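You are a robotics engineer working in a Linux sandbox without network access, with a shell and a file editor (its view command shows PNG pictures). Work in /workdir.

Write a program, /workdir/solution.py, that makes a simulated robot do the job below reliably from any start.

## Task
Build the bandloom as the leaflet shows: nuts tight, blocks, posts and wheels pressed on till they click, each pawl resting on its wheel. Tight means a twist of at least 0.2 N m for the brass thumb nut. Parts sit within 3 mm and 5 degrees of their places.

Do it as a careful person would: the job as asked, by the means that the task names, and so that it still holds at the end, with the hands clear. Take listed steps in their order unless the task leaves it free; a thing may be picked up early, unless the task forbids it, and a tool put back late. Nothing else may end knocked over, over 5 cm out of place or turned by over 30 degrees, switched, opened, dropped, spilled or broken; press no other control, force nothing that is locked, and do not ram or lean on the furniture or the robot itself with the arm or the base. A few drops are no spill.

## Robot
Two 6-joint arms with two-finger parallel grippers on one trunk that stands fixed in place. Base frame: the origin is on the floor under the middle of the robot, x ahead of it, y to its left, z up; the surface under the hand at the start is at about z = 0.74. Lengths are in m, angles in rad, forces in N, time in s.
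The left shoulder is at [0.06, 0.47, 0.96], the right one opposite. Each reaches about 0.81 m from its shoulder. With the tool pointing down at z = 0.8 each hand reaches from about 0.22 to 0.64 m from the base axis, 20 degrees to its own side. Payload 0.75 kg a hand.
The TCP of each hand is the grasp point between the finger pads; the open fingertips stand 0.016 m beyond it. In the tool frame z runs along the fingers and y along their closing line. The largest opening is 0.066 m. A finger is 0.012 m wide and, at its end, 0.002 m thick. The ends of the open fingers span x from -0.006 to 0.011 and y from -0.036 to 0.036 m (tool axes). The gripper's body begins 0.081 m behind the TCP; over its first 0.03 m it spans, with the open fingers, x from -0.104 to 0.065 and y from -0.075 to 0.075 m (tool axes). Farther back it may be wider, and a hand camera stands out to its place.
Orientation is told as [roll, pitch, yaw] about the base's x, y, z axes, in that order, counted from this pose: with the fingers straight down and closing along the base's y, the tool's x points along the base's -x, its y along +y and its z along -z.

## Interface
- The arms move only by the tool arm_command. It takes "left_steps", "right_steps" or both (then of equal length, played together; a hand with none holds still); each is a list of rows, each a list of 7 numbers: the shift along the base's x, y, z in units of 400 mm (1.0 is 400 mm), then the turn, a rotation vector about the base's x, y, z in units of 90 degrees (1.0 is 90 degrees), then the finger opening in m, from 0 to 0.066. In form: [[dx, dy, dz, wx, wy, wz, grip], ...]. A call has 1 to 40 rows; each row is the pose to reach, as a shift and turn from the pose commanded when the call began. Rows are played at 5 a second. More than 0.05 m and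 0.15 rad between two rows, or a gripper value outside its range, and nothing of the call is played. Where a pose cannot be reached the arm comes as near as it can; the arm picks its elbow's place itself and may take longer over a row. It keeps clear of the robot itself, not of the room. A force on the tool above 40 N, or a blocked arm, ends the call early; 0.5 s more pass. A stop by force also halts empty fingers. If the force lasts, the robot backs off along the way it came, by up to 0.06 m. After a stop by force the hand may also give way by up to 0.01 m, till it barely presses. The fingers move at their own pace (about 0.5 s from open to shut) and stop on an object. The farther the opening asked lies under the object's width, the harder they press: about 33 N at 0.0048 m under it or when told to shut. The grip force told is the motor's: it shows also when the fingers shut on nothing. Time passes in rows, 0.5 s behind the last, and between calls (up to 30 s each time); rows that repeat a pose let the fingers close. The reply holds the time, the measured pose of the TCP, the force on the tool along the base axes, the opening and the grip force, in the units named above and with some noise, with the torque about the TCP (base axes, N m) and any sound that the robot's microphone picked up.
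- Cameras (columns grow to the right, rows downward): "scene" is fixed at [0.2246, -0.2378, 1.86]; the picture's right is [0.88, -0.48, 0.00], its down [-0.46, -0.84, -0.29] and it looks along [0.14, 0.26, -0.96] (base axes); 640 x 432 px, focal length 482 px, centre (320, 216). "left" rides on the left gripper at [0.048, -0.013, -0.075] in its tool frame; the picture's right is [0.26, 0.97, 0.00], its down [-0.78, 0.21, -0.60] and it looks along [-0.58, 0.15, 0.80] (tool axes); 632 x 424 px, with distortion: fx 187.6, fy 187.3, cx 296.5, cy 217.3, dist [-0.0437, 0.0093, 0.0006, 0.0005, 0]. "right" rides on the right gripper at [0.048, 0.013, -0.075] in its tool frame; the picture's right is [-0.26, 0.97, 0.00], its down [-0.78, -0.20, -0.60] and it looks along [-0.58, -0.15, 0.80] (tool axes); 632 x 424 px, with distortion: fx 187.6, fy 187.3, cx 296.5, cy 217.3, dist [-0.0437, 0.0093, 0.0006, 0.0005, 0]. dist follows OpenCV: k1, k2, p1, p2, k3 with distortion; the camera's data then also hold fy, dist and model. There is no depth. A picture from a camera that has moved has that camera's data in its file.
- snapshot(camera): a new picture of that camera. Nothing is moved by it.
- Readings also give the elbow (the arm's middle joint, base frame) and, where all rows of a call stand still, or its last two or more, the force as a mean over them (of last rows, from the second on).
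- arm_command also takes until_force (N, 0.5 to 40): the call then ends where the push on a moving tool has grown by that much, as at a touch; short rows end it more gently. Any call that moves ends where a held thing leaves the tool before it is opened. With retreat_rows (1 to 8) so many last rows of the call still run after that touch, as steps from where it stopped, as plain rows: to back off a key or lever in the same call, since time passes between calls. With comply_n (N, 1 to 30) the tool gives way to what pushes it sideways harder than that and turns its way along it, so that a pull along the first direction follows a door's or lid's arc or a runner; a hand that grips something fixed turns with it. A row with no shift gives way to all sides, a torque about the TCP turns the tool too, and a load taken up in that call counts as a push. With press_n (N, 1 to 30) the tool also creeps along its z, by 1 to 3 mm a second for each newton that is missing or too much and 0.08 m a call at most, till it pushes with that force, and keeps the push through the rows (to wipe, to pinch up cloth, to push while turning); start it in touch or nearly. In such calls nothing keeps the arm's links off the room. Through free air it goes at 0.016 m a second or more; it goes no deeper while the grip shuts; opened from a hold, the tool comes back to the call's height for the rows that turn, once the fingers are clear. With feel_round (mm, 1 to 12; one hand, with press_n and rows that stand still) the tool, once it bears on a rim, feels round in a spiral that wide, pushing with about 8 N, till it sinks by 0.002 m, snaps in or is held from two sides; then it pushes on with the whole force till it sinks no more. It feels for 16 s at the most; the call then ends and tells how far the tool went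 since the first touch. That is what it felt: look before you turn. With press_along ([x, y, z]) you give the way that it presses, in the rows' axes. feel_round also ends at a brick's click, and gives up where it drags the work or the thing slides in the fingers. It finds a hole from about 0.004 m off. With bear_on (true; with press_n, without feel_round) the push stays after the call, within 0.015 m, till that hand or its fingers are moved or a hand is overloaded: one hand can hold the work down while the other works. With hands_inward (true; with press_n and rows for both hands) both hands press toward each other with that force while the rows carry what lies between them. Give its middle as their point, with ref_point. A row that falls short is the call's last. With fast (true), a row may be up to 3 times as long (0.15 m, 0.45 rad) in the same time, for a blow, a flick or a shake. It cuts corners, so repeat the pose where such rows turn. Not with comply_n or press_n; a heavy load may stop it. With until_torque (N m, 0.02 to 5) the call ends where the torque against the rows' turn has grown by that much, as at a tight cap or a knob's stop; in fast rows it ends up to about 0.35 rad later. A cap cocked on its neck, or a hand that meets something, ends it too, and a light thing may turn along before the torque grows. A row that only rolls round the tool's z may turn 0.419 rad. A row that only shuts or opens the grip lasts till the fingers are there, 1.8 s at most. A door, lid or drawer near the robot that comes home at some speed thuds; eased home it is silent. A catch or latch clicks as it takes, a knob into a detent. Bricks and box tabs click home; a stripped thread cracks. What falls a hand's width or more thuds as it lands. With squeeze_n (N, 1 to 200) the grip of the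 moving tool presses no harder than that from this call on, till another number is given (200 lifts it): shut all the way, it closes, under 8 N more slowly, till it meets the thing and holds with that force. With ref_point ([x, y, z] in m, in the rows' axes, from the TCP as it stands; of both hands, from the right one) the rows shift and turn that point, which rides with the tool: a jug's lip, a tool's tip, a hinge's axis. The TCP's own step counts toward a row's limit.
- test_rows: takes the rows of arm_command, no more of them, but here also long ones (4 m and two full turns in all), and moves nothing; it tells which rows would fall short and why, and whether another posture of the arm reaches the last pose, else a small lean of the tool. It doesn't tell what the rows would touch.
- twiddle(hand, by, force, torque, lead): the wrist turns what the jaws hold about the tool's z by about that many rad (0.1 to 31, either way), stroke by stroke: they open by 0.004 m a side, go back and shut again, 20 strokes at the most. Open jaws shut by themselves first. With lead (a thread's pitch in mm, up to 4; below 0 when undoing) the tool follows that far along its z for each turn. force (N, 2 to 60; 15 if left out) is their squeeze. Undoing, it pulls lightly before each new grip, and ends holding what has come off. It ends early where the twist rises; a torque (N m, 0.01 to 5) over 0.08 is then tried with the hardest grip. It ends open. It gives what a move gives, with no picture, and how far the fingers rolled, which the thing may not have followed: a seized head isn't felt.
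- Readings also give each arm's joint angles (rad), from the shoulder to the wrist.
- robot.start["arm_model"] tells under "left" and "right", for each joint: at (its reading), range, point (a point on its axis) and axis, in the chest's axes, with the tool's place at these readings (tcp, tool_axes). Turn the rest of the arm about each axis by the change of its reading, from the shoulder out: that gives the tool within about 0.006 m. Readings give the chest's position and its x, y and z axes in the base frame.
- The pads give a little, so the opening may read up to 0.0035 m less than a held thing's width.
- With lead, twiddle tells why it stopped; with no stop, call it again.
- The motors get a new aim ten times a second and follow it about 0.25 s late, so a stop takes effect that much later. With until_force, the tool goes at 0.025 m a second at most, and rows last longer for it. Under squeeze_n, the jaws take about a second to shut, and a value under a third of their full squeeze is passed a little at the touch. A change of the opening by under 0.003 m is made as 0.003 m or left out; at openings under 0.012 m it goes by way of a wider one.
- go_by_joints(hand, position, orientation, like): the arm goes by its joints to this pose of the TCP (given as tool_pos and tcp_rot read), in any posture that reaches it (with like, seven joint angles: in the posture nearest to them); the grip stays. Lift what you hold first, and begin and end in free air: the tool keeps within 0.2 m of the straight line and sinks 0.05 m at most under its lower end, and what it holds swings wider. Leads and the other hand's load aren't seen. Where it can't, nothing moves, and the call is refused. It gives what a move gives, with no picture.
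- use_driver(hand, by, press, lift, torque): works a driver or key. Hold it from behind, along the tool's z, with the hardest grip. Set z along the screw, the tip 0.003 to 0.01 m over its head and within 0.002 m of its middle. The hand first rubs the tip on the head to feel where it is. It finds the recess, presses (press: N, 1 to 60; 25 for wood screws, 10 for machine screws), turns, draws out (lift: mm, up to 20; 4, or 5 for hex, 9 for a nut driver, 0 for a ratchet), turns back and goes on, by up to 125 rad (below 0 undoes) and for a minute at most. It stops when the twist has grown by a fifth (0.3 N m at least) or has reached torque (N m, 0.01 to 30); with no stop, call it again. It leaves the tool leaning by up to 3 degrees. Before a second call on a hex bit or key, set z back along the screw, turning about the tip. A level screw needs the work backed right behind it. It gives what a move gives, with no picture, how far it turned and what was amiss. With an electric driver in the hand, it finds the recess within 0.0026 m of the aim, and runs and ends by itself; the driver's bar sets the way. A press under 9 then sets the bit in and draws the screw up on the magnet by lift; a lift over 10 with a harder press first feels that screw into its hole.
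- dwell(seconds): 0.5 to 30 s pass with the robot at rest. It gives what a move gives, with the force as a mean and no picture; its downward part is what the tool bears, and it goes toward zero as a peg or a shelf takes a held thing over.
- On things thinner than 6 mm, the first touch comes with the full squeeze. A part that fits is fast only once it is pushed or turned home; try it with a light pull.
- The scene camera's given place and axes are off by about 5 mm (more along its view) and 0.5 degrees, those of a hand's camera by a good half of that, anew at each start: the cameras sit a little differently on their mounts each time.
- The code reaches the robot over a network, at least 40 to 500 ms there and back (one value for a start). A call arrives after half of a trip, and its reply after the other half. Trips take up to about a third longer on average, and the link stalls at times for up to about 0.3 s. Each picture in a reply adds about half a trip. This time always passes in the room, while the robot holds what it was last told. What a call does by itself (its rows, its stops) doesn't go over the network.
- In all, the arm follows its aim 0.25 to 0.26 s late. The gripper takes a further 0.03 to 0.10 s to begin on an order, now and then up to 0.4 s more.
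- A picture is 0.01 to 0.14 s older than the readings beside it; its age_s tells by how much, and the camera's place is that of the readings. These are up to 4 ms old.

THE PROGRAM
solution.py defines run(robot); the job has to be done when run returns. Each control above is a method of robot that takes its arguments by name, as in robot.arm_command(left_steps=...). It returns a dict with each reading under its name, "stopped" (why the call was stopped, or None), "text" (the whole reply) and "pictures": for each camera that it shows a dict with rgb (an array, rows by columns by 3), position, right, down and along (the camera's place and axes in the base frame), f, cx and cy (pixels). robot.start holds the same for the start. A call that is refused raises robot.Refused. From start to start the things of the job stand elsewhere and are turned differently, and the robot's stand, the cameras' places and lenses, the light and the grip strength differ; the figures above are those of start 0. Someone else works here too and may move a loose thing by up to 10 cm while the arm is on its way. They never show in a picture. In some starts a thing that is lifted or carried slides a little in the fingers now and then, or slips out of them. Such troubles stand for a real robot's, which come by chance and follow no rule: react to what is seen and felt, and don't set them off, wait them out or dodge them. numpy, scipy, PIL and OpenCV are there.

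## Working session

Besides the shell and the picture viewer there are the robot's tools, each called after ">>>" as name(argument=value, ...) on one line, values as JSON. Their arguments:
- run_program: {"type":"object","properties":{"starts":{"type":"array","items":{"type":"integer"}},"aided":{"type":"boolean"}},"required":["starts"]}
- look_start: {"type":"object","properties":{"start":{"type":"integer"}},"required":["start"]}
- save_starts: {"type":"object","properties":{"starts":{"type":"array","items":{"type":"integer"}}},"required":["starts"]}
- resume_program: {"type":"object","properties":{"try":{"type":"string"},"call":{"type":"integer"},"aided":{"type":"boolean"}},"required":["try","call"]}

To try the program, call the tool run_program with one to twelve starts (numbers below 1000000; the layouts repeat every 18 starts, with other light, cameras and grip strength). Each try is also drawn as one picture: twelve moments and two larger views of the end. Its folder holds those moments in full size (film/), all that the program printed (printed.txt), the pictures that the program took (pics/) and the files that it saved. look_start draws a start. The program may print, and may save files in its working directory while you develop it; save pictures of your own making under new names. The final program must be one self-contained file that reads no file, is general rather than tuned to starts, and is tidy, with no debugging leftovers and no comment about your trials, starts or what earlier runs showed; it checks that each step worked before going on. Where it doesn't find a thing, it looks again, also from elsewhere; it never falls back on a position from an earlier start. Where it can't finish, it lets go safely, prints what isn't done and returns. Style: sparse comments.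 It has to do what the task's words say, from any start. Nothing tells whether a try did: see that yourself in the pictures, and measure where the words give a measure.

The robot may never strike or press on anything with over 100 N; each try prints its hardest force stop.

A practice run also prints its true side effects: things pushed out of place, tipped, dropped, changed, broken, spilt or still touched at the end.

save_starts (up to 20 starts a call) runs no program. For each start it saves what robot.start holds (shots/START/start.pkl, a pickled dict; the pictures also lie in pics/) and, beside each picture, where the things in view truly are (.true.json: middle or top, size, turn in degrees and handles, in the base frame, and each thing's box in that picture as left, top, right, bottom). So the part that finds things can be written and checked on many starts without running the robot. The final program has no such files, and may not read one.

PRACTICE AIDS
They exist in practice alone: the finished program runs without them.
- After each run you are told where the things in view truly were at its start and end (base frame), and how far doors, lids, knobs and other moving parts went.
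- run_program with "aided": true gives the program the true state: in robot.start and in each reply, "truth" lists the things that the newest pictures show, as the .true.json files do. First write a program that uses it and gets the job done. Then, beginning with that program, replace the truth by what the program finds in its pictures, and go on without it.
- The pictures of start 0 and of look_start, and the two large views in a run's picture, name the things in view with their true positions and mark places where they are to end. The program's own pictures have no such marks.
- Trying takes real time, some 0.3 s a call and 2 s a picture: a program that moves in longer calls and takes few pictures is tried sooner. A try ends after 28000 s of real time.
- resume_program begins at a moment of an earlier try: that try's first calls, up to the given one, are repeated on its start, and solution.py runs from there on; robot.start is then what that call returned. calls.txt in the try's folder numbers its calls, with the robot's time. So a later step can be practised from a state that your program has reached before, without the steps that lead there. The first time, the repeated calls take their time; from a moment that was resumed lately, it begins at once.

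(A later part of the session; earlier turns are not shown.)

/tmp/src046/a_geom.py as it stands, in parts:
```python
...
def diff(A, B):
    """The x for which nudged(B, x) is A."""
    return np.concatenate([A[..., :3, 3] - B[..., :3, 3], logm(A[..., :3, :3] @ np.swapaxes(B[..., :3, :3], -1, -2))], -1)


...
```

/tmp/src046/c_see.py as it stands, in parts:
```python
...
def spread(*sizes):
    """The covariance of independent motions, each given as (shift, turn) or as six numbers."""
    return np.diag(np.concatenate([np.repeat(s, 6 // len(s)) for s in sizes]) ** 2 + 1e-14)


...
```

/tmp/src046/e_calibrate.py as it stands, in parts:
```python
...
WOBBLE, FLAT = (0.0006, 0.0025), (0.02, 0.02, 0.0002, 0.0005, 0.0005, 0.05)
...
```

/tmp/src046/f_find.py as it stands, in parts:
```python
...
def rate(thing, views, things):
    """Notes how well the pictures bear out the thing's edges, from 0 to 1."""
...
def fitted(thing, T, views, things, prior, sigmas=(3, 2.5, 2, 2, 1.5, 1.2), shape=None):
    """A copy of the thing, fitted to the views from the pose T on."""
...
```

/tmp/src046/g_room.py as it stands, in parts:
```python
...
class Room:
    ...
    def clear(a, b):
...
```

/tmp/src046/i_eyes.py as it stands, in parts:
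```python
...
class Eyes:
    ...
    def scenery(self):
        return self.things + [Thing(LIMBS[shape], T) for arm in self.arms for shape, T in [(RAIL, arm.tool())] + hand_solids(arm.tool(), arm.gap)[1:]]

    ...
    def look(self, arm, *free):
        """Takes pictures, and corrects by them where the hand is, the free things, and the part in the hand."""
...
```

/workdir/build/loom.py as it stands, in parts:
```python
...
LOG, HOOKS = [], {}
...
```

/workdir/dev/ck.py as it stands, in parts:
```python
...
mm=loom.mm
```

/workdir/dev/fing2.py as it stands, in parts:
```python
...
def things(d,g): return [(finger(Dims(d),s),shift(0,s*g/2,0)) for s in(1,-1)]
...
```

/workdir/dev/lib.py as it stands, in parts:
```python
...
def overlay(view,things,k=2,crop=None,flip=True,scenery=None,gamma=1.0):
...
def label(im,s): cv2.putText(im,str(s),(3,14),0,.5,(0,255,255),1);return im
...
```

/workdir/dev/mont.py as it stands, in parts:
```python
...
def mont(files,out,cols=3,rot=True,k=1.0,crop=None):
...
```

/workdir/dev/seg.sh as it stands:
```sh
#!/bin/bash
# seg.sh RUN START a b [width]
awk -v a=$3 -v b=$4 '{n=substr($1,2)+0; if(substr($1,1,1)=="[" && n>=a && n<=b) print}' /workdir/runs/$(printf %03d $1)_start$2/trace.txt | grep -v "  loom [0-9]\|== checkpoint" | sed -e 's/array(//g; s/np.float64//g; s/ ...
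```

View /tmp/a.png

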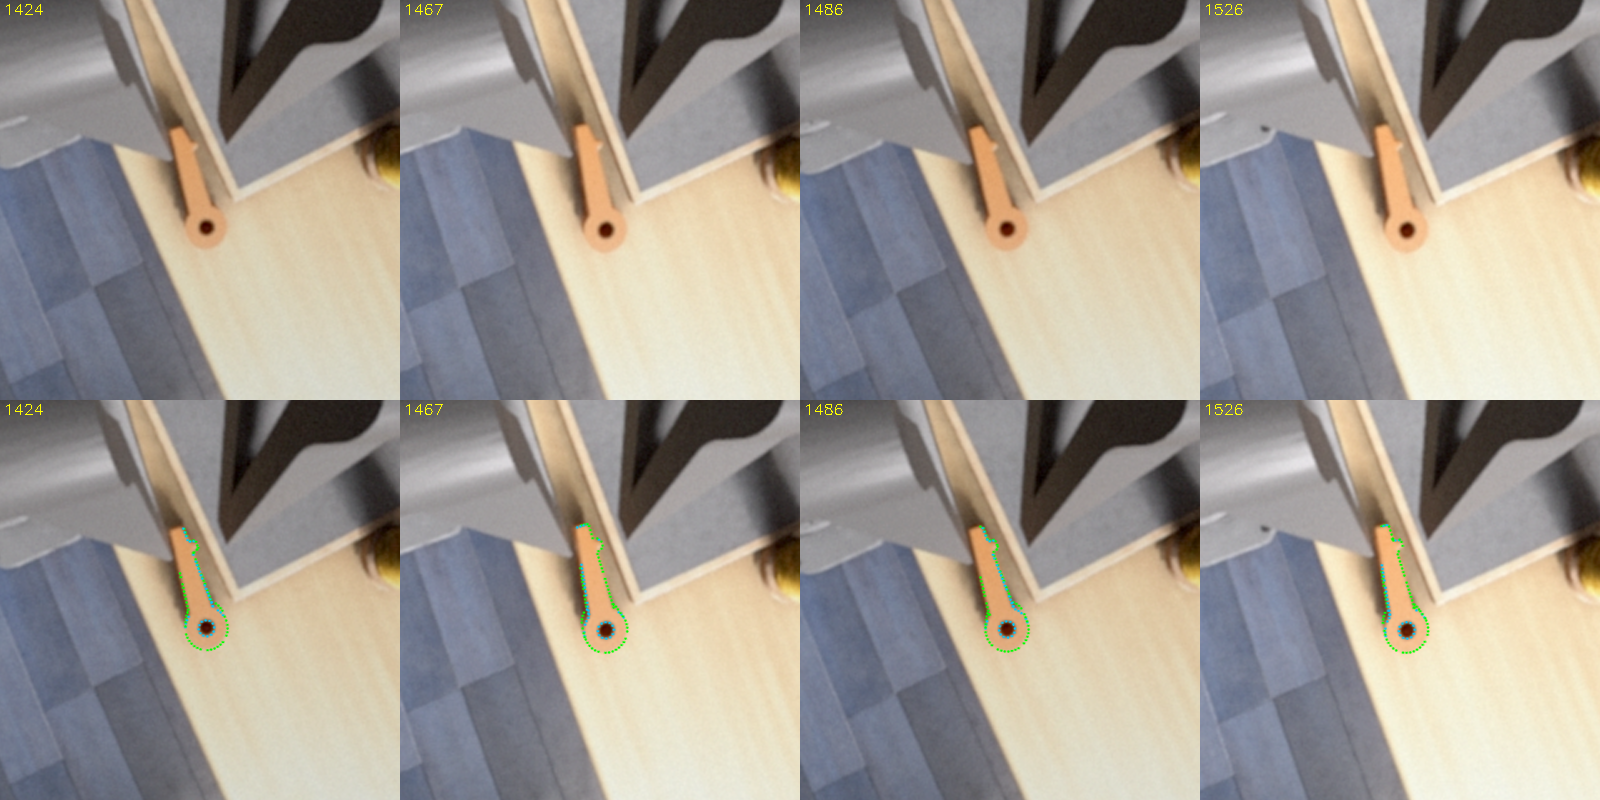

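```bash
cd /workdir/dev; cat > t_m.py <<'E'
from z import *
loom.HOOKS.clear()
ims=[]
for a in sys.argv[1:]:
    run,s,n=a.split(':');job,v=look(run+':'+s,int(n))
    ims.append(label(overlay(v,[t for t in job.things if not t.in_hand],1.3,None,scenery=job.scenery(),gamma=.8),a))
    mat=job.things[0];f=fitted(mat,mat.T,[job.scene],job.things,spread(FLAT),(4,3,2,2,1.5,1.2));print(a,'scene: mat moved',mm(diff(f.T,mat.T)),'fit %.2f'%f.fit,'was %.2f'%rate(copy.copy(mat),[job.scene],job.things[1:]))
mont(ims,'/tmp/a.png',2)
E
python t_m.py 46:50:1424 46:50:1422; grep -n "FLAT\b" ../src/*.py | head -3; cat ../src/e_calibrate.py
```

```text
46:50:1424 scene: mat moved 2.3 -0.7 -0.0 0.1 -0.0 -0.6 fit 0.77 was 0.73
46:50:1422 scene: mat moved 2.3 -0.7 -0.0 0.1 -0.0 -0.6 fit 0.77 was 0.73
../src/e_calibrate.py:5:WOBBLE, FLAT = (0.0006, 0.0025), (0.02, 0.02, 0.0002, 0.0005, 0.0005, 0.05)
../src/e_calibrate.py:111:    prior = block_diag(*priors, spread((0.006, 0.01), *[FLAT if t.kind in (SHEET, PLATE, BASE) else (0.004, 0.05) for t in marks]))
../src/i_eyes.py:172:            count, fit = adjust([(view, t) for t in loom[:3]], [loom], spread(FLAT), (4, 3, 2, 2, 1.5, 1.2), others + loom)[2].T


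# ---------------------------------------------------------------- calibration

WOBBLE, FLAT = (0.0006, 0.0025), (0.02, 0.02, 0.0002, 0.0005, 0.0005, 0.05)


def tones(rgb):
    """Redness against blue and against green, and brightness."""
    r, g, b = np.moveaxis(np.log(rgb + np.float32(8)), -1, 0)
    return np.stack([r - b, r - g, (r + g + b) / 3], -1)


def find_slab(views, kind, level, middle, reach, yaws, inward):
    """The flat rectangular thing near `middle` whose tones step by `inward` across its rim."""
    def scores(options, bands):
        T, total, count = kind.resting(kind.ups[0], options[:, 2], options[:, :2], level).astype(np.float32), 0, 1
        for view, tone in zip(views, maps):
            for depths in bands:
                P = np.stack([apply(T, np.float32(rim + normal * d)) for d in depths])
                shown = view.open_to(P).all(0) & (unit(P[0] - np.float32(view.T[:3, 3])) @ np.float32(view.T[:3, 2]) > 0.4)
                total = total + np.tanh(np.subtract(*sample(tone, view.project(P)))) * shown
                count = count + shown
        return (total / count).mean(1)

    maps, (a, b, _) = [cv2.blur(tones(view.rgb) @ np.float32(inward), (3, 3)) for view in views], kind.shape.hi - kind.shape.middle
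    s = np.linspace(-0.95, 0.95, 14)[:, None]
    normal = np.repeat([EX, -EX, EY, -EY], len(s), 0)
    rim = kind.shape.middle + normal * (a, b, 0) + np.concatenate([s * b * EY] * 2 + [s * a * EX] * 2)
    best = np.r_[middle, np.mean(yaws)]
    for span, step, bands in ((np.r_[reach, np.ptp(yaws) / 2], (0.014, 0.014, 0.06), ((-0.012, 0.012), (-0.05, 0.025))[:2 - (kind is LEAFLET)]),
                              ((0.02, 0.02, 0.06), (0.005, 0.005, 0.015), ((-0.006, 0.006),))):
        options = best + grid(*[np.arange(-int(r / d), int(r / d) + 1) * d for r, d in zip(span, step)])
        best = options[np.argmax(np.concatenate([scores(part, bands) for part in np.array_split(options, 10)]))]
    poses = kind.resting(kind.ups[0], best[2], best[:2], level) @ pose(p=grid([0], np.arange(-5, 6) * 0.01 * (kind is SHEET), [0]))
    shifts = box_of(0.006, 0.002)
    i, j = best_of(sum(edge_scores(view, kind.shape, poses, shifts, 1 + 2 * bool(view.arm), 400) for view in views))
    thing = Thing(kind, moved(poses[i], shifts[j]))
    adjust([(view, thing) for view in views], [[thing]], spread((0.005, 0.005, 0, 0, 0, 0.02)), (2, 1.5, 1))
    return thing


def find_layout(views):
    """The mat, the base's plate and the leaflet; the first view is the scene camera's."""
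    mat = find_slab(views, SHEET, TABLE, (0.5, 0.1), (0.12, 0.22), (-0.24, 0.24), (-1.5, 0, -1.5))
    return (mat, find_slab(views, PLATE, MAT, mat.T[:2, 3], (0.1, 0.12), (0, PI), (0, 4, 0)),
            find_slab(views[:1], LEAFLET, TABLE, mat.T[:2, 3] + (0.31, 0), (0.06, 0.17), (-0.33, 0.33), (-3, 0, 0.5)))


def fit_mount(arm, views):
    """Finds how the camera sits on the hand from the fingers in its pictures."""
    copies, pairs, score = [copy.copy(v) for v in views if v.gap > 0.06][:4], [], 0
    places, shifts = grid(*[np.arange(-0.009, 0.01, 0.003)] * 3), grid(*[(-0.001, 0, 0.001)] * 3)
    for v in copies:
        v.T, v.covered, v.maps = arm.mount, np.zeros_like(v.covered), {}
        for shape, T in hand_solids(np.eye(4), v.gap)[1:]:
            pairs.append((v, Thing(LIMBS[shape], T)))
            score += edge_scores(v, shape, moved(T, places), shifts, 3, 60)
    i, j = best_of(score)
    for v in copies:
        v.T = moved(arm.mount, -places[i] - shifts[j])
    adjust(pairs, [copies], spread((0.003, 0.004)), (5, 4, 3, 3, 2, 2, 1.5, 1.5, 1))
    arm.errors[12:18] = arm.usual[12:18] = diff(copies[0].T, arm.mount)


def sensitivity(arm, views):
    """How the views' poses change with each of the arm's errors."""
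    q = np.array([v.q for v in views])
    T = arm.camera(q)
    return np.stack([diff(arm.camera(q, arm.errors + d), T).ravel() * 1e4 for d in np.eye(len(SPREAD)) * 1e-4], 1)


def align_roughly(arm, views, scene, mat, base):
    """Fits the arm's errors so that its pictures, laid out on the table, are like the scene camera's."""
    cell, shape = 0.006, (72, 176)
    ground = apply(mat.T, (grid(*map(np.arange, shape), [0]) - (35.5, 87.5, 0)) * cell)
    ground[:, 2] = level_at([mat, base], ground)
    model, known = tones(sample(scene.rgb, scene.project(ground))), scene.open_to(ground)
    loose = SPREAD + 0.015 * np.isin(np.arange(len(SPREAD)), (6, 7, 11))
    for blur in (4, 4, 4, 3, 3, 3, 2, 2, 2, 1.4, 1.4, 1, 1, 1):
        H, b = np.diag(loose ** -2), (arm.usual - arm.errors) / loose ** 2
        for v, J in zip(views, sensitivity(arm, views).reshape(len(views), 6, -1)):
            v.T = arm.camera(v.q)
            ray = ground - v.T[:3, 3]
            seen = (known & v.open_to(ground) & (unit(ray) @ v.T[:3, 2] > 0.35)) * unit(ray)[:, 2] ** 2
            layers = np.c_[tones(sample(v.rgb, v.project(ground))), model, np.ones(len(ground))] * seen[:, None]
            layers = cv2.GaussianBlur(layers.reshape(shape + (7,)).astype(np.float32), (0, 0), blur)
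            layers = layers[..., :6] / (layers[..., 6:] + 1e-6)
            layers -= np.average(layers.reshape(-1, 6), 0, seen + 1e-9)
            layers *= np.tile((1, 1, 0.6), 2) / np.sqrt(np.average(layers.reshape(-1, 6) ** 2, 0, seen + 1e-9) + 1e-4)
            i = np.flatnonzero(seen)[::3]
            slope = np.stack(np.gradient(layers[..., :3] + layers[..., 3:], 2 * cell, axis=(0, 1)), -1).reshape(-1, 3, 2)[i] @ mat.T[:3, :2].T
            slope[..., 2] = -(slope * ray[i, None]).sum(-1) / ray[i, 2:]
            A = np.concatenate([slope, np.cross(ray[i, None], slope)], -1).reshape(-1, 6)
            r = (layers[..., :3] - layers[..., 3:]).reshape(-1, 3)[i]
            w = np.repeat(seen[i] / (0.15 + (r * r).sum(1)), 3) * 0.3 / blur ** 2
            H += J.T @ (A.T * w) @ A @ J
            b += J.T @ A.T @ (w * r.ravel())
        arm.errors += 1.3 * np.linalg.solve(H, b)
    for v in views:
        v.T = arm.camera(v.q)


def calibrate(arms, views, scene, marks, scenery, sigmas):
    """Fits the arms' errors, the views and the things in `marks` to one another."""
    owned = [[v for v in views if v.arm is arm] for arm in arms]
    models = [sensitivity(arm, own) for arm, own in zip(arms, owned)]
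    priors = [(J * SPREAD ** 2) @ J.T + spread(*[WOBBLE] * len(own)) for J, own in zip(models, owned)]
    offsets = [np.concatenate([diff(v.T, arm.camera(v.q)) for v in own]) + J @ (arm.errors - arm.usual)
               for arm, own, J in zip(arms, owned, models)]
    prior = block_diag(*priors, spread((0.006, 0.01), *[FLAT if t.kind in (SHEET, PLATE, BASE) else (0.004, 0.05) for t in marks]))
    offset = np.concatenate(offsets + [diff(scene.T, scene.told), np.zeros(6 * len(marks))])
    views = sum(owned, []) + [scene]
    pairs = [(v, t) for v in views for t in marks if t.kind in (SHEET, PLATE, BASE) or norm(t.centre - v.T[:3, 3]) < 0.15 + 2 * t.shape.radius or v is scene]
    x, _, fits = adjust(pairs, [[member] for member in views + marks], prior, sigmas, scenery, offset)
    for arm, J, C, part in zip(arms, models, priors, np.split(x, np.cumsum([len(J) for J in models]))):
        arm.errors = arm.usual + SPREAD ** 2 * (J.T @ np.linalg.solve(C, part))
    return fits
```

View /tmp/a.png

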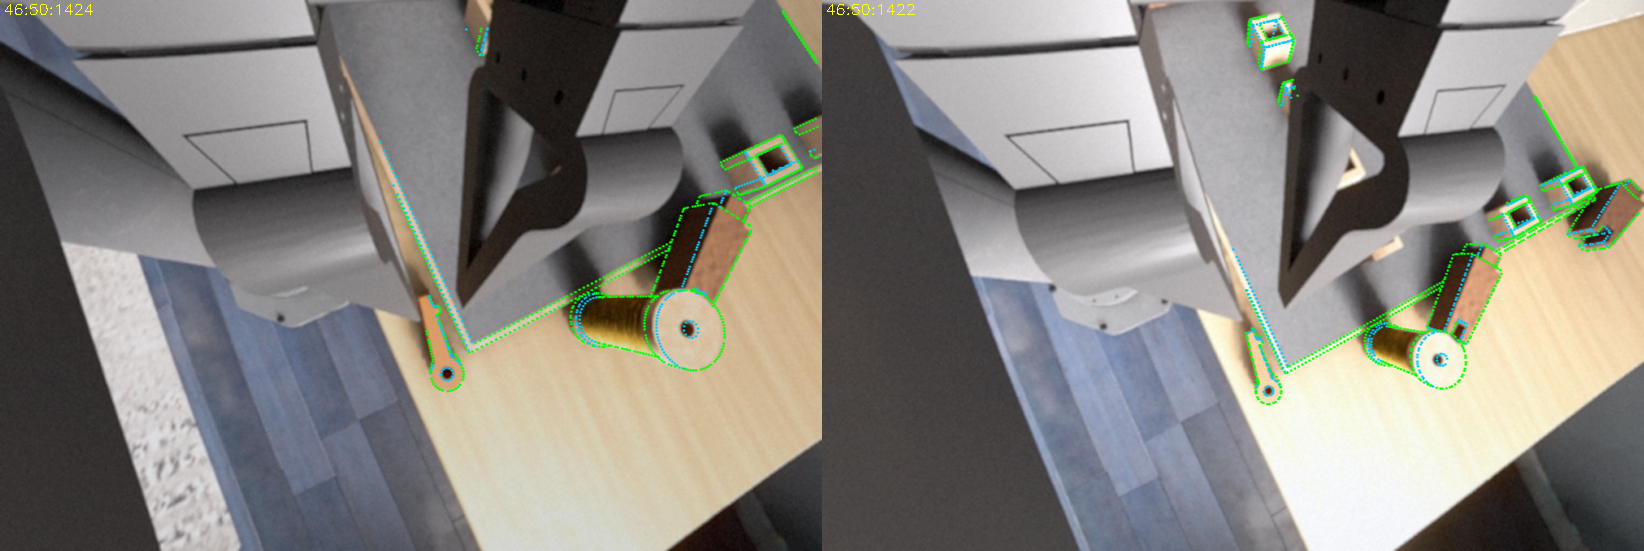

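```bash
cd /workdir; dev/seg.sh 46 51 965 1404 170 | grep -v "orient\|loom fit"; grep " pla " runs/046_start51/trace.txt | head -2
```

```text
[965] hold 0.1 0.4 -0.7 18.6 -7.6 -0.2 fit 0.70
[965] plan block 5.5 ['L32', 'R27', 'L13']
[968] hold 0.0 -0.1 0.8 -14.1 -50.6 -2.5 fit 0.67
[970] across fit 0.53
[975] close right block miss -0.0 0.6 0.6 -1.4 1.8 6.8 gap 26.9 27.4 33.6
[979] hold 2.1 -1.4 0.6 -22.8 37.8 -20.2 fit 0.59
[979] plan block 3.3 ['R27', 'L13']
[980] >> arm_command stopped in row 5 (right hand): the held thing left the tool; the commanded pose is now the measured one heard: thud
[980] MISHAP the block slipped out
[981] >> arm_command heard: thud
[984] lost block [ 0.3552 -0.0754 0.7673]
[995] near 0.10 0.10 -15 -12 -2 -186 323 -303
[995] refind block 0.02 []
[1013] near 0.09 0.09 -15 -13 -2 -149 346 -258
[1013] refind block 0.11 []
[1045] search [('block', [ 0.6282, -0.2141, 0.7669]), (-0.23))]
[1045] plan block 7.7 ['R13', 'L12', 'R13']
[1047] seen -0.8 -0.0 -0.3 7.2 6.3 -32.0 fit 0.54
[1049] seen -0.7 0.5 -0.2 -3.9 -4.7 -56.2 fit 0.46
[1054] close right block miss 0.7 -0.1 0.2 3.0 2.7 -1.3 gap 0.0 13.4 24.1
[1056] MISHAP the fingers missed the block
[1058] lost block [ 0.6268 -0.2135 0.7665]
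[1070] near 0.54 0.36 -3 -3 -4 59 528 -35
[1070] refind block 0.02 []
[1083] near 0.51 0.51 4 -2 2 20 55 38
[1083] refind block 0.11 [([ 0.6309, -0.216 , 0.7686]), (0.51), 1.0)]
[1083] plan block 7.8 ['R13', 'L12', 'R13']
[1085] seen -0.6 2.2 -0.0 -18.1 -17.0 10.8 fit 0.48
[1087] seen -0.2 0.6 -0.4 -42.5 0.6 -8.8 fit 0.48
[1090] close right block miss 0.2 -0.1 0.6 -0.8 1.1 -1.1 gap 0.0 13.4 25.3
[1092] MISHAP the fingers missed the block
[1094] lost block [ 0.6301 -0.2131 0.7681]
[1104] near 0.48 0.40 1 -3 -4 195 365 -23
[1104] refind block 0.02 []
[1119] near 0.46 0.32 2 -2 -5 185 237 76
[1119] refind block 0.11 []
[1152] search [('block', [ 0.422 , -0.0648, 0.7587]), (-0.26))]
[1152] plan block 12.0 []
[1152] aside [ 0.3591 -0.089 0. ] 36 34 33 37 34 33 36 35 33 32 32 35 [0.85 0.87 0.88 0.84 0.87 0.88 0.85 0.86 0.88 0.9 0.89 0.86]
[1152] plan block 6.8 ['R32']
[1154] seen 0.4 -0.1 -0.1 1.7 23.9 -11.2 fit 0.42
[1156] seen 0.4 -0.3 -0.2 51.0 0.1 -15.1 fit 0.36
[1160] close right block miss -0.9 0.4 0.3 -3.7 -1.1 -0.2 gap 30.8 31.8 33.0
[1161] >> arm_command stopped in row 6 (right hand): the held thing left the tool; the commanded pose is now the measured one 
[1161] MISHAP the block slipped out
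[1165] lost block [ 0.4272 -0.0647 0.7561]
[1176] near 0.51 0.37 -6 2 2 -5 -60 6
[1176] refind block 0.02 []
[1198] near 0.49 0.38 -6 3 5 349 -52 39
[1198] refind block 0.11 []
[1231] search [('block', [ 0.6123, -0.0536, 0.7655]), (-0.29))]
[1231] plan block 3.3 ['R13']
[1233] seen -1.4 -0.2 -0.6 -19.4 -47.0 58.4 fit 0.37
[1235] seen 0.0 -0.1 0.1 14.3 -46.1 -29.4 fit 0.33
[1240] close right block miss -0.0 -0.6 -0.2 -0.6 -0.9 -0.8 gap 0.0 13.4 25.0
[1242] MISHAP the fingers missed the block
[1244] lost block [ 0.6108 -0.054 0.765 ]
[1254] near 0.43 0.27 2 1 -2 110 166 -12
[1254] refind block 0.02 []
[1277] near 0.44 0.26 4 1 -2 64 182 107
[1277] refind block 0.11 [([ 0.5586, -0.203 , 0.774 ]), (0.61), (-0.07))]
[1277] plan block 6.2 ['R27', 'L13']
[1279] seen -2.6 0.9 1.2 -9.8 2.1 49.6 fit 0.13
[1279] MISHAP the block is not where it was
[1281] lost block [ 0.5586 -0.203 0.774 ]
[1292] near 0.41 0.41 -2 -7 -1 27 173 -134
[1292] refind block 0.02 []
[1307] near 0.36 0.36 -3 -8 -3 -17 178 -121
[1307] refind block 0.11 [([ 0.3863, -0.1694, 0.7773]), (0.48), (-0.03))]
[1307] plan block 1.4 ['R13']
[1309] seen -0.7 -0.1 0.1 14.4 18.5 26.1 fit 0.25
[1309] MISHAP the block is not where it was
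[1311] lost block [ 0.3863 -0.1694 0.7773]
[1323] near 0.36 0.36 -22 2 4 -1 -312 193
[1323] refind block 0.02 []
[1338] near 0.38 0.33 -16 7 -2 -121 -623 87
[1338] refind block 0.11 []
[1373] search [('block', [0.3744, 0.3541, 0.8409]), (0.05))]
[1404] search [('block', [0.3744, 0.3541, 0.8409]), (0.05))]
[1404] MISHAP no block is to be found
[1404] GAVE UP no block is to be found
[1404] END cpu 238 mem 933 UNDONE ['block', 'wheel', 'wheel', 'pawl', 'pawl', 'post', 'post', 'bobbin', 'heddle']
[64] pla 33 ear 23 hed 38 bea 26,24 bra 37,29 pos 14,1 whe 11,8 bob 16 blo 28,8,8,-10 nut 44,26 paw 42,35
```

```bash
cd /workdir; dev/seg.sh 46 53 1385 1461 170 | grep -v "orient\|loom fit"; echo; dev/seg.sh 46 57 1222 1533 170 | grep -v "orient\|loom fit"; grep " pla " runs/046_start5[37]/trace.txt; sed -n 108,216p src/h_plan.py
```

```text
[1390] plan post 12.0 []
[1390] MISHAP no way to move the post
[1391] lost post [ 0.682 -0.2322 0.7515]
[1402] near 0.64 0.64 4 0 -1 21 -38 -45
[1402] refind post 0.02 [([ 0.6846, -0.2321, 0.7504]), (0.64), 1.0)]
[1402] plan post 12.0 []
[1402] aside [ 0.4467 -0.2968 0. ] 36 46 1000 1000 35 31 30 43 1000 1000 40 36 [0.99 0.9 0.88 0.89 0.99 1.05 1.06 0.92 0.89 0.9 0.95 0.98]
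[1402] plan post 12.0 []
[1402] shove post 57 1.26 39 58 0 tilt 0.85 42 16 -2 -246 -203 -1089
[1409] MISHAP no way to move the post
[1411] lost post [ 0.7043 -0.2071 0.7517]
[1422] near 0.71 0.70 -12 -8 -4 53 -136 678
[1422] refind post 0.02 [([ 0.7051, -0.2236, 0.7456]), (0.72), (0.36)), ([ 0.7052, -0.2236, 0.7455]), (0.71), 1.0)]
[1422] plan post 12.0 []
[1422] aside [ 0.4467 -0.2968 0. ] 36 46 1000 1000 35 31 30 43 1000 1000 40 36 [0.99 0.9 0.88 0.89 0.99 1.06 1.07 0.92 0.89 0.9 0.95 0.98]
[1422] plan post 12.0 []
[1422] shove post 8 1.99 -33 52 0 tilt 0.60 11 29 2 3 31 -627
[1428] MISHAP no way to move the post
[1430] lost post [ 0.7044 -0.1874 0.7479]
[1440] near 0.63 0.63 -3 3 -2 -3 -7 231
[1440] refind post 0.02 [([ 0.7058, -0.188 , 0.7451]), (0.66), (0.22)), ([ 0.7054, -0.1879, 0.7455]), (0.63), 1.0)]
[1440] plan post 12.0 []
[1440] aside [ 0.4467 -0.2968 0. ] 36 46 1000 1000 35 31 30 43 1000 1000 40 36 [1. 0.91 0.88 0.9 1. 1.06 1.07 0.93 0.89 0.9 0.95 0.99]
[1440] plan post 12.0 []
[1440] shove post 2 2.58 4 43 0 tilt 0.60 16 8 3 31 41 -325
[1446] MISHAP no way to move the post
[1448] lost post [ 0.7165 -0.1747 0.7479]
[1458] near 0.61 0.61 -0 5 -2 40 20 108
[1458] refind post 0.02 [([ 0.7177, -0.1718, 0.746 ]), (0.63), (0.2)), ([ 0.7177, -0.1718, 0.746 ]), (0.61), 1.0)]
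[1458] plan post 12.0 []
[1458] aside [ 0.4467 -0.2968 0. ] 36 46 1000 1000 34 31 30 44 1000 49 39 37 [1. 0.91 0.89 0.91 1.02 1.06 1.07 0.92 0.9 0.91 0.97 1. ]
[1458] plan post 12.0 []
[1458] MISHAP the post cannot be got at
[1459] plan post 12.0 []
[1459] aside [ 0.4467 -0.2968 0. ] 36 46 1000 1000 34 31 30 44 1000 49 39 37 [1. 0.91 0.89 0.91 1.02 1.06 1.08 0.92 0.9 0.91 0.97 1. ]
[1459] plan post 12.0 []
[1459] MISHAP the post cannot be got at
[1460] plan post 12.0 []
[1460] aside [ 0.4467 -0.2968 0. ] 36 46 1000 1000 34 31 30 44 1000 49 39 37 [1. 0.91 0.89 0.91 1.02 1.06 1.07 0.92 0.9 0.91 0.97 1. ]
[1460] plan post 12.0 []
[1460] MISHAP the post cannot be got at
[1461] plan post 12.0 []
[1461] aside [ 0.4467 -0.2968 0. ] 36 46 1000 1000 34 31 30 44 1000 49 39 37 [1. 0.91 0.89 0.9 1.02 1.06 1.07 0.92 0.9 0.91 0.97 1. ]
[1461] plan post 12.0 []
[1461] MISHAP the post cannot be got at
[1461] GAVE UP the post cannot be got at
[1461] END cpu 189 mem 937 UNDONE ['post', 'bobbin', 'heddle']

[1222] >> arm_command heard: snap
[1222] pinch 47.6 33.1 -0.1 -0.6 -0.0 -6.7 -7.7 25.5
[1227] plan pawl 4.1 ['R17', 'L8']
[1229] seen 1.0 -1.5 0.2 31.9 9.8 -31.2 fit 0.28
[1229] MISHAP the pawl is not where it was
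[1231] lost pawl [ 0.4054 -0.2507 0.7528]
[1241] near 0.36 0.34 3 -9 -3 33 41 77
[1241] refind pawl 0.02 []
[1254] near 0.34 0.28 2 8 -3 -7 -46 165
[1254] refind pawl 0.11 []
[1289] search [('pawl', [ 0.3582, -0.1635, 0.7538]), 1.0)]
[1289] plan pawl 4.6 ['R17', 'L12']
[1291] seen 0.1 -0.6 -0.0 -12.4 -7.8 -4.1 fit 0.77
[1293] seen 0.3 -0.3 0.1 -61.7 -28.5 3.6 fit 0.74
[1299] close right pawl miss -0.4 0.9 0.3 -5.5 -2.0 -0.0 gap 16.0 17.2 33.2
[1301] hold -0.0 0.2 -0.0 -12.0 -25.4 -3.5 fit 0.68
[1301] plan pawl 4.1 ['R16', 'L12']
[1303] hold 0.0 0.2 -0.2 -4.2 -6.6 -9.1 fit 0.70
[1305] across fit 0.61
[1308] close left pawl miss -0.2 0.4 0.2 -1.1 0.1 1.5 gap 10.9 12.0 32.6
[1312] hold -0.1 0.2 1.5 -6.1 27.0 3.2 fit 0.62
[1312] plan pawl 1.9 ['L11']
[1314] hold -0.9 0.2 -1.4 -4.1 -44.5 -7.4 fit 0.70
[1314] watch 70 15.7 ('-150 -175 38', 'lean 0.88')
[1319] hold 1.4 -0.2 -2.2 -6.1 7.9 1.8 fit 0.75 0.69 0.73
[1321] hover -0.0 -18.7 0.2 0.3 1.2 -1.4
[1322] tap 0.9 -15.3 0.1 -3.4 0.8 -0.7 [-1.2 -1.4 -1.5]
[1323] tap 0.6 -9.4 -0.4 -2.4 -1.0 -3.1 [ 0.5 -1.7 -0.5]
[1324] tap 0.9 -5.1 -0.3 -3.9 -1.5 -2.4 [-1. -0.3 -1.6]
[1325] tap 1.0 -0.7 -0.0 -2.3 -1.0 -3.5 [ 1.7 -1. -0.5]
[1327] hold 0.1 -0.2 0.3 1.7 6.1 -1.5 fit 0.75 0.68 0.72
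[1327] in -0.3 0.1 0.3 -4.5 6.0 -2.5
[1340] sight 4 0.74
[1340] placed 0.0 -0.2 -0.5 -0.4 112.0 32.0 pawl
[1340] approach left 0.21 [ 0.2121 -0.2121 0. ] -134 -119 72
[1360] sight 4 0.73
[1360] placed 0.1 -0.2 -0.4 2.2 114.7 32.5 pawl
[1360] approach left 0.21 [ 0.2121 -0.2121 0. ] -134 -119 72
[1379] sight 4 0.71
[1379] placed -0.0 -0.4 -0.3 6.1 50.7 0.6 pawl
[1413] search [('pawl', [0.3663, 0.3313, 0.8439]), 1.0)]
[1413] MISHAP no pawl is to be found
[1447] search [('pawl', [ 0.5889, -0.2656, 0.7479]), (-0.29))]
[1447] plan pawl 12.0 []
[1447] aside [ 0.4591 -0.3138 0. ] 1000 1000 1000 1000 1000 1000 1000 1000 1000 1000 1000 1000 [0.84 0.83 0.85 0.82 0.82 0.83 0.83 0.84 0.83 9.83 0.83 0.82]
[1447] plan pawl 12.0 []
[1447] MISHAP the pawl cannot be got at
[1448] plan pawl 12.0 []
[1448] aside [ 0.4591 -0.3138 0. ] 1000 1000 1000 1000 1000 1000 1000 1000 1000 1000 1000 1000 [0.83 0.84 0.84 0.82 0.82 0.83 0.83 0.84 0.83 9.83 0.82 0.82]
[1448] plan pawl 12.0 []
[1448] MISHAP the pawl cannot be got at
[1449] plan pawl 12.0 []
[1449] aside [ 0.4591 -0.2988 0. ] 32 38 48 43 37 26 26 33 1000 49 41 32 [1.03 0.96 0.87 0.89 0.98 1.11 1.12 1.02 0.88 0.87 0.91 1.02]
[1449] plan post 0.6 ['R25']
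[1451] seen 1.5 -1.5 0.1 3.5 -9.9 -16.1 fit 0.65
[1453] seen 0.3 -1.5 -0.0 -9.8 -7.6 -10.2 fit 0.66
[1456] close right post miss 0.4 -0.3 -0.6 0.1 3.7 -2.5 gap 24.4 24.9 32.7
[1458] hold -0.1 -0.1 -0.2 -5.1 8.0 7.5 fit 0.72
[1458] plan post 0.2 ['R24']
[1460] hold 0.4 -0.2 -0.8 17.3 -1.6 2.1 fit 0.68
[1464] MISHAP no way to move the pawl
[1466] plan pawl 12.0 []
[1466] aside [ 0.3541 -0.3141 0. ] 1000 1000 1000 1000 1000 1000 1000 1000 1000 1000 1000 1000 [0.88 0.9 0.91 0.9 0.87 0.86 0.87 0.88 0.89 9.89 0.87 0.85]
[1466] plan pawl 12.0 []
[1466] shove pawl 3 2.77 78 -12 0 tilt 0.60 45 19 5 19 -121 760
[1472] MISHAP no way to move the pawl
[1474] lost pawl [ 0.6381 -0.2533 0.7518]
[1484] near 0.38 0.38 -2 9 2 -238 201 -854
[1484] refind pawl 0.02 []
[1498] near 0.37 0.37 -3 9 3 -266 213 -843
[1498] refind pawl 0.11 []
[1531] search [('pawl', [0.5095, 0.0094, 0.7536]), (-0.22))]
[1531] plan pawl 12.0 []
[1531] aside [0.3816 0.451 0. ] 47 1000 44 42 41 45 1000 1000 38 30 31 39 [0.88 0.88 0.89 0.92 0.92 0.88 0.88 0.88 0.95 1.03 1.02 0.95]
[1531] plan pawl 12.0 []
[1531] MISHAP the pawl cannot be got at
[1532] plan pawl 12.0 []
[1532] aside [ 0.3533 -0.0741 0. ] 18 18 24 37 41 32 29 29 32 39 35 28 [1.04 1.04 0.98 0.85 0.82 9.9 9.93 9.93 9.91 0.83 0.88 0.95]
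[1532] plan pawl 12.0 []
[1532] MISHAP the pawl cannot be got at
[1533] plan pawl 12.0 []
[1533] aside [ 0.3533 -0.0741 0. ] 18 18 24 37 41 32 29 29 32 39 35 28 [1.04 1.04 0.98 0.85 0.82 9.9 9.93 9.93 9.91 0.83 0.88 0.95]
[1533] plan pawl 12.0 []
[1533] MISHAP the pawl cannot be got at
[1533] GAVE UP the pawl cannot be got at
[1533] END cpu 290 mem 833 UNDONE ['pawl', 'post', 'post', 'bobbin', 'heddle']
runs/046_start53/trace.txt:[62] pla 32 ear 20 hed 36 bea 26,25 bra 38,35 pos 16,10 whe 4,2 bob 23 blo 16,23,13,-8 nut 57,29 paw 38,26
runs/046_start57/trace.txt:[60] pla 26 ear 17 hed 23 bea 29,27 bra 34,26 pos 38,19 whe 17,12 bob 30 blo 21,23,20,-1 nut 30,-12 paw 30,-11
        T = self.tools[s, g]
        tips = WEDGE_EDGES[::10] + planner.widths[g, None, None] / 2 * EY
        tips = apply(T, np.concatenate([tips, tips * (1, -1, 1)], 1))
        height = (tips[..., 2] - level_at(room.things, tips)).min(1)
        cost = np.where(height > 0.0005, 0.0003 / height.clip(0.0005, 0.003) - 0.1, np.inf) + strictness * angle(T[:, :3, 2], way) ** 2
        cost += 8 * abs(skews[s])
        for a, arm in enumerate(planner.arms):
            q = arm.joints(np.array([T, moved(T, entry), T @ shift(z=-BACK)]))
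            self.cost[a, s, g] = cost + awkwardness(q).max(0) + np.where(abs(q - q[0]).max((0, 2)) < 1, 0, np.inf)

    def best(self, a, g):
        """The poses of the part and of the tool."""
        s = np.argmin(self.cost[a, :, g])
        return self.poses[s], self.tools[s, g]

    def confirm(self, a, g):
        s = np.argmin(self.cost[a, :, g])
        if (a, s, g) in self.checked:
            return True
        T, arm, width = self.tools[s, g], self.planner.arms[a], self.planner.widths[g]
        hand = hand_solids(T, width + 2 * SPARE)
        gap = self.room.clearance(hand[1:] + hand_solids(T, width)[1:] + hand_solids(moved(T, self.entry * 0.7), width)[1:], 0.01, False)
        bulk = [(PALM, T), (PALM, moved(T, self.entry * 1.4)), (PALM, T @ shift(z=-BACK)), (FOREARM, arm.frames(arm.joints(T))[1])]
        gap = min(gap, self.room.clearance(bulk, 0.015) - 0.005) if gap > 0 else gap
        self.cost[a, s, g] += tightness(gap)
        self.checked.add((a, s, g))
        return False


class Planner:
    """Finds chains of grasps that bring a part from one station to another, passing it from hand to hand on the way.

    If the part is held, that grasp is added as the last one. Grasps like the shunned ones cost more.
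    """

    def __init__(self, arms, kind, room, shunned):
        self.arms, self.kind, self.room, self.skip = arms, kind, room, 4 * len(shunned) % len(MEETINGS)
        self.grasps, self.widths, self.own = grasps(kind)
        for G in shunned:
            self.own = self.own + 0.8 * np.exp(-(((kind.same[:, None] @ self.grasps - G) * (2, 2, 2, 80)) ** 2).sum((2, 3)).min(0))
        self.holding = np.full((2, len(self.own) + 1), np.inf)
        for a, arm in enumerate(arms):
            if arm.held:
                self.grasps, self.widths, self.own = np.r_[self.grasps, [inv(arm.hold)]], np.r_[self.widths, arm.width], np.r_[self.own, 0]
                self.holding[a, -1] = 0
        self.copies = kind.same[::1 + kind.round]
        facing = self.grasps[:, :3, 2] @ np.swapaxes((self.copies[:, None] @ self.grasps)[..., :3, 2], 1, 2)
        self.passes, self.which, self.meetings = np.float32(self.passing(facing).min(0)), {}, {}

    @staticmethod
    def passing(facing):
        """The least cost of a handover, from the cosine of the angle between the hands."""
        return np.where((facing < 0.7) & (facing > -0.9), 2 + 0.5 * (facing + 0.3) ** 2, np.inf)

    def check_fingers(self, g):
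        """Raises the costs of handovers from this grasp by how near the fingers come."""
        T = np.float32(inv(self.grasps[g]) @ self.copies[:, None] @ self.grasps)
        cost = self.passing(T[..., 2, 2])
        s, h = np.nonzero(np.isfinite(cost) & (T[..., 2, 2] > -0.15))
        cost[s, h] += tightness(PALM.distance(apply(T[s, h], PALM_POINTS).reshape(-1, 3)).reshape(len(s), -1).min(1, initial=1) - 0.011)
        s, h = np.nonzero(cost < np.inf)
        P = np.float32(WEDGE_EDGES + self.widths[h, None, None] / 2 * EY)
        P = apply(T[s, h], np.concatenate([P, P * np.float32([1, -1, 1])], 1))
        P[..., 1] = abs(P[..., 1]) - self.widths[g] / 2
        cost[s, h] += 2 * tightness(WEDGE.distance(P.reshape(-1, 3)).reshape(P.shape[:2]).min(1, initial=1) - 0.001)
        self.passes[g] = self.passes[:, g] = np.maximum(self.passes[g], cost.min(0))
        self.which[g] = cost.argmin(0)

    def meeting(self, a, g, h):
        """A pose of the part in which arm a can pass it on, and the other hand's pose in the part's frame; or None."""
        tools = [self.grasps[g], self.copies[self.which[g][h]] @ self.grasps[h]]
        solids = [s for G, i in zip(tools, (g, h)) for s in hand_solids(G, self.widths[i] + 2 * SPARE)]
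        if PALM.distance(apply(inv(tools[0]) @ tools[1], PALM.skin(0.012))).min() < 0.012:
            return None
        up, left = -unit(tools[0][:3, 2] + tools[1][:3, 2]), unit(tools[1][:3, 2] - tools[0][:3, 2]) * self.arms[a].sign
        frame = inv(pose(np.array([np.cross(left, up), left, up]).T, self.kind.centre))
        for p, R in MEETINGS[self.skip:] + MEETINGS[:self.skip]:
            T = pose(R, p) @ frame
            if (all(slack(self.arms[i].joints(T @ G @ shift(z=-d))) > 0.1 for i, G in zip((a, 1 - a), tools) for d in (0, BACK))
                    and self.room.clearance([(shape, T @ U) for shape, U in solids + [(self.kind.shape, np.eye(4))]], 0.03) >= 0.03):
                return T, tools[1]
        return None

    def confirm(self, a, g, h):
        if g not in self.which:
            return self.check_fingers(g)
        if (a, g, h) not in self.meetings:
            self.meetings[a, g, h] = self.meeting(a, g, h)
        if not self.meetings[a, g, h]:
            self.passes[g, h] = np.inf
        return self.meetings[a, g, h]

    def chain(self, start, end, limit=12):
        """The cost and the (arm, grasp) links of the cheapest chain; without a start it begins with the grasp that holds."""
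        for _ in range(3000):
            first, ahead = start.cost.min(1) if start else self.holding, [np.float32(end.cost.min(1) + self.own)]
            while len(ahead) < 4 and min(limit, (first + ahead).min()) > first.min() + ahead[0].min() + 2 * len(ahead):
                ahead.append((self.passes + ahead[-1][::-1, None]).min(2) + np.float32(self.own))
            total = first + ahead
            n, a, g = best_of(-total)
            if not total[n, a, g] < limit:
                break
            links = [(a, g)]
            for rest in ahead[:n][::-1]:
                links.append((1 - a, np.argmin(self.passes[g] + rest[1 - a])))
                a, g = links[-1]
            if all([not start or start.confirm(*links[0]), end.confirm(a, g)]) and all(self.confirm(*p, q[1]) for p, q in zip(links, links[1:])):
                return total.min(), links
        return np.inf, []
```

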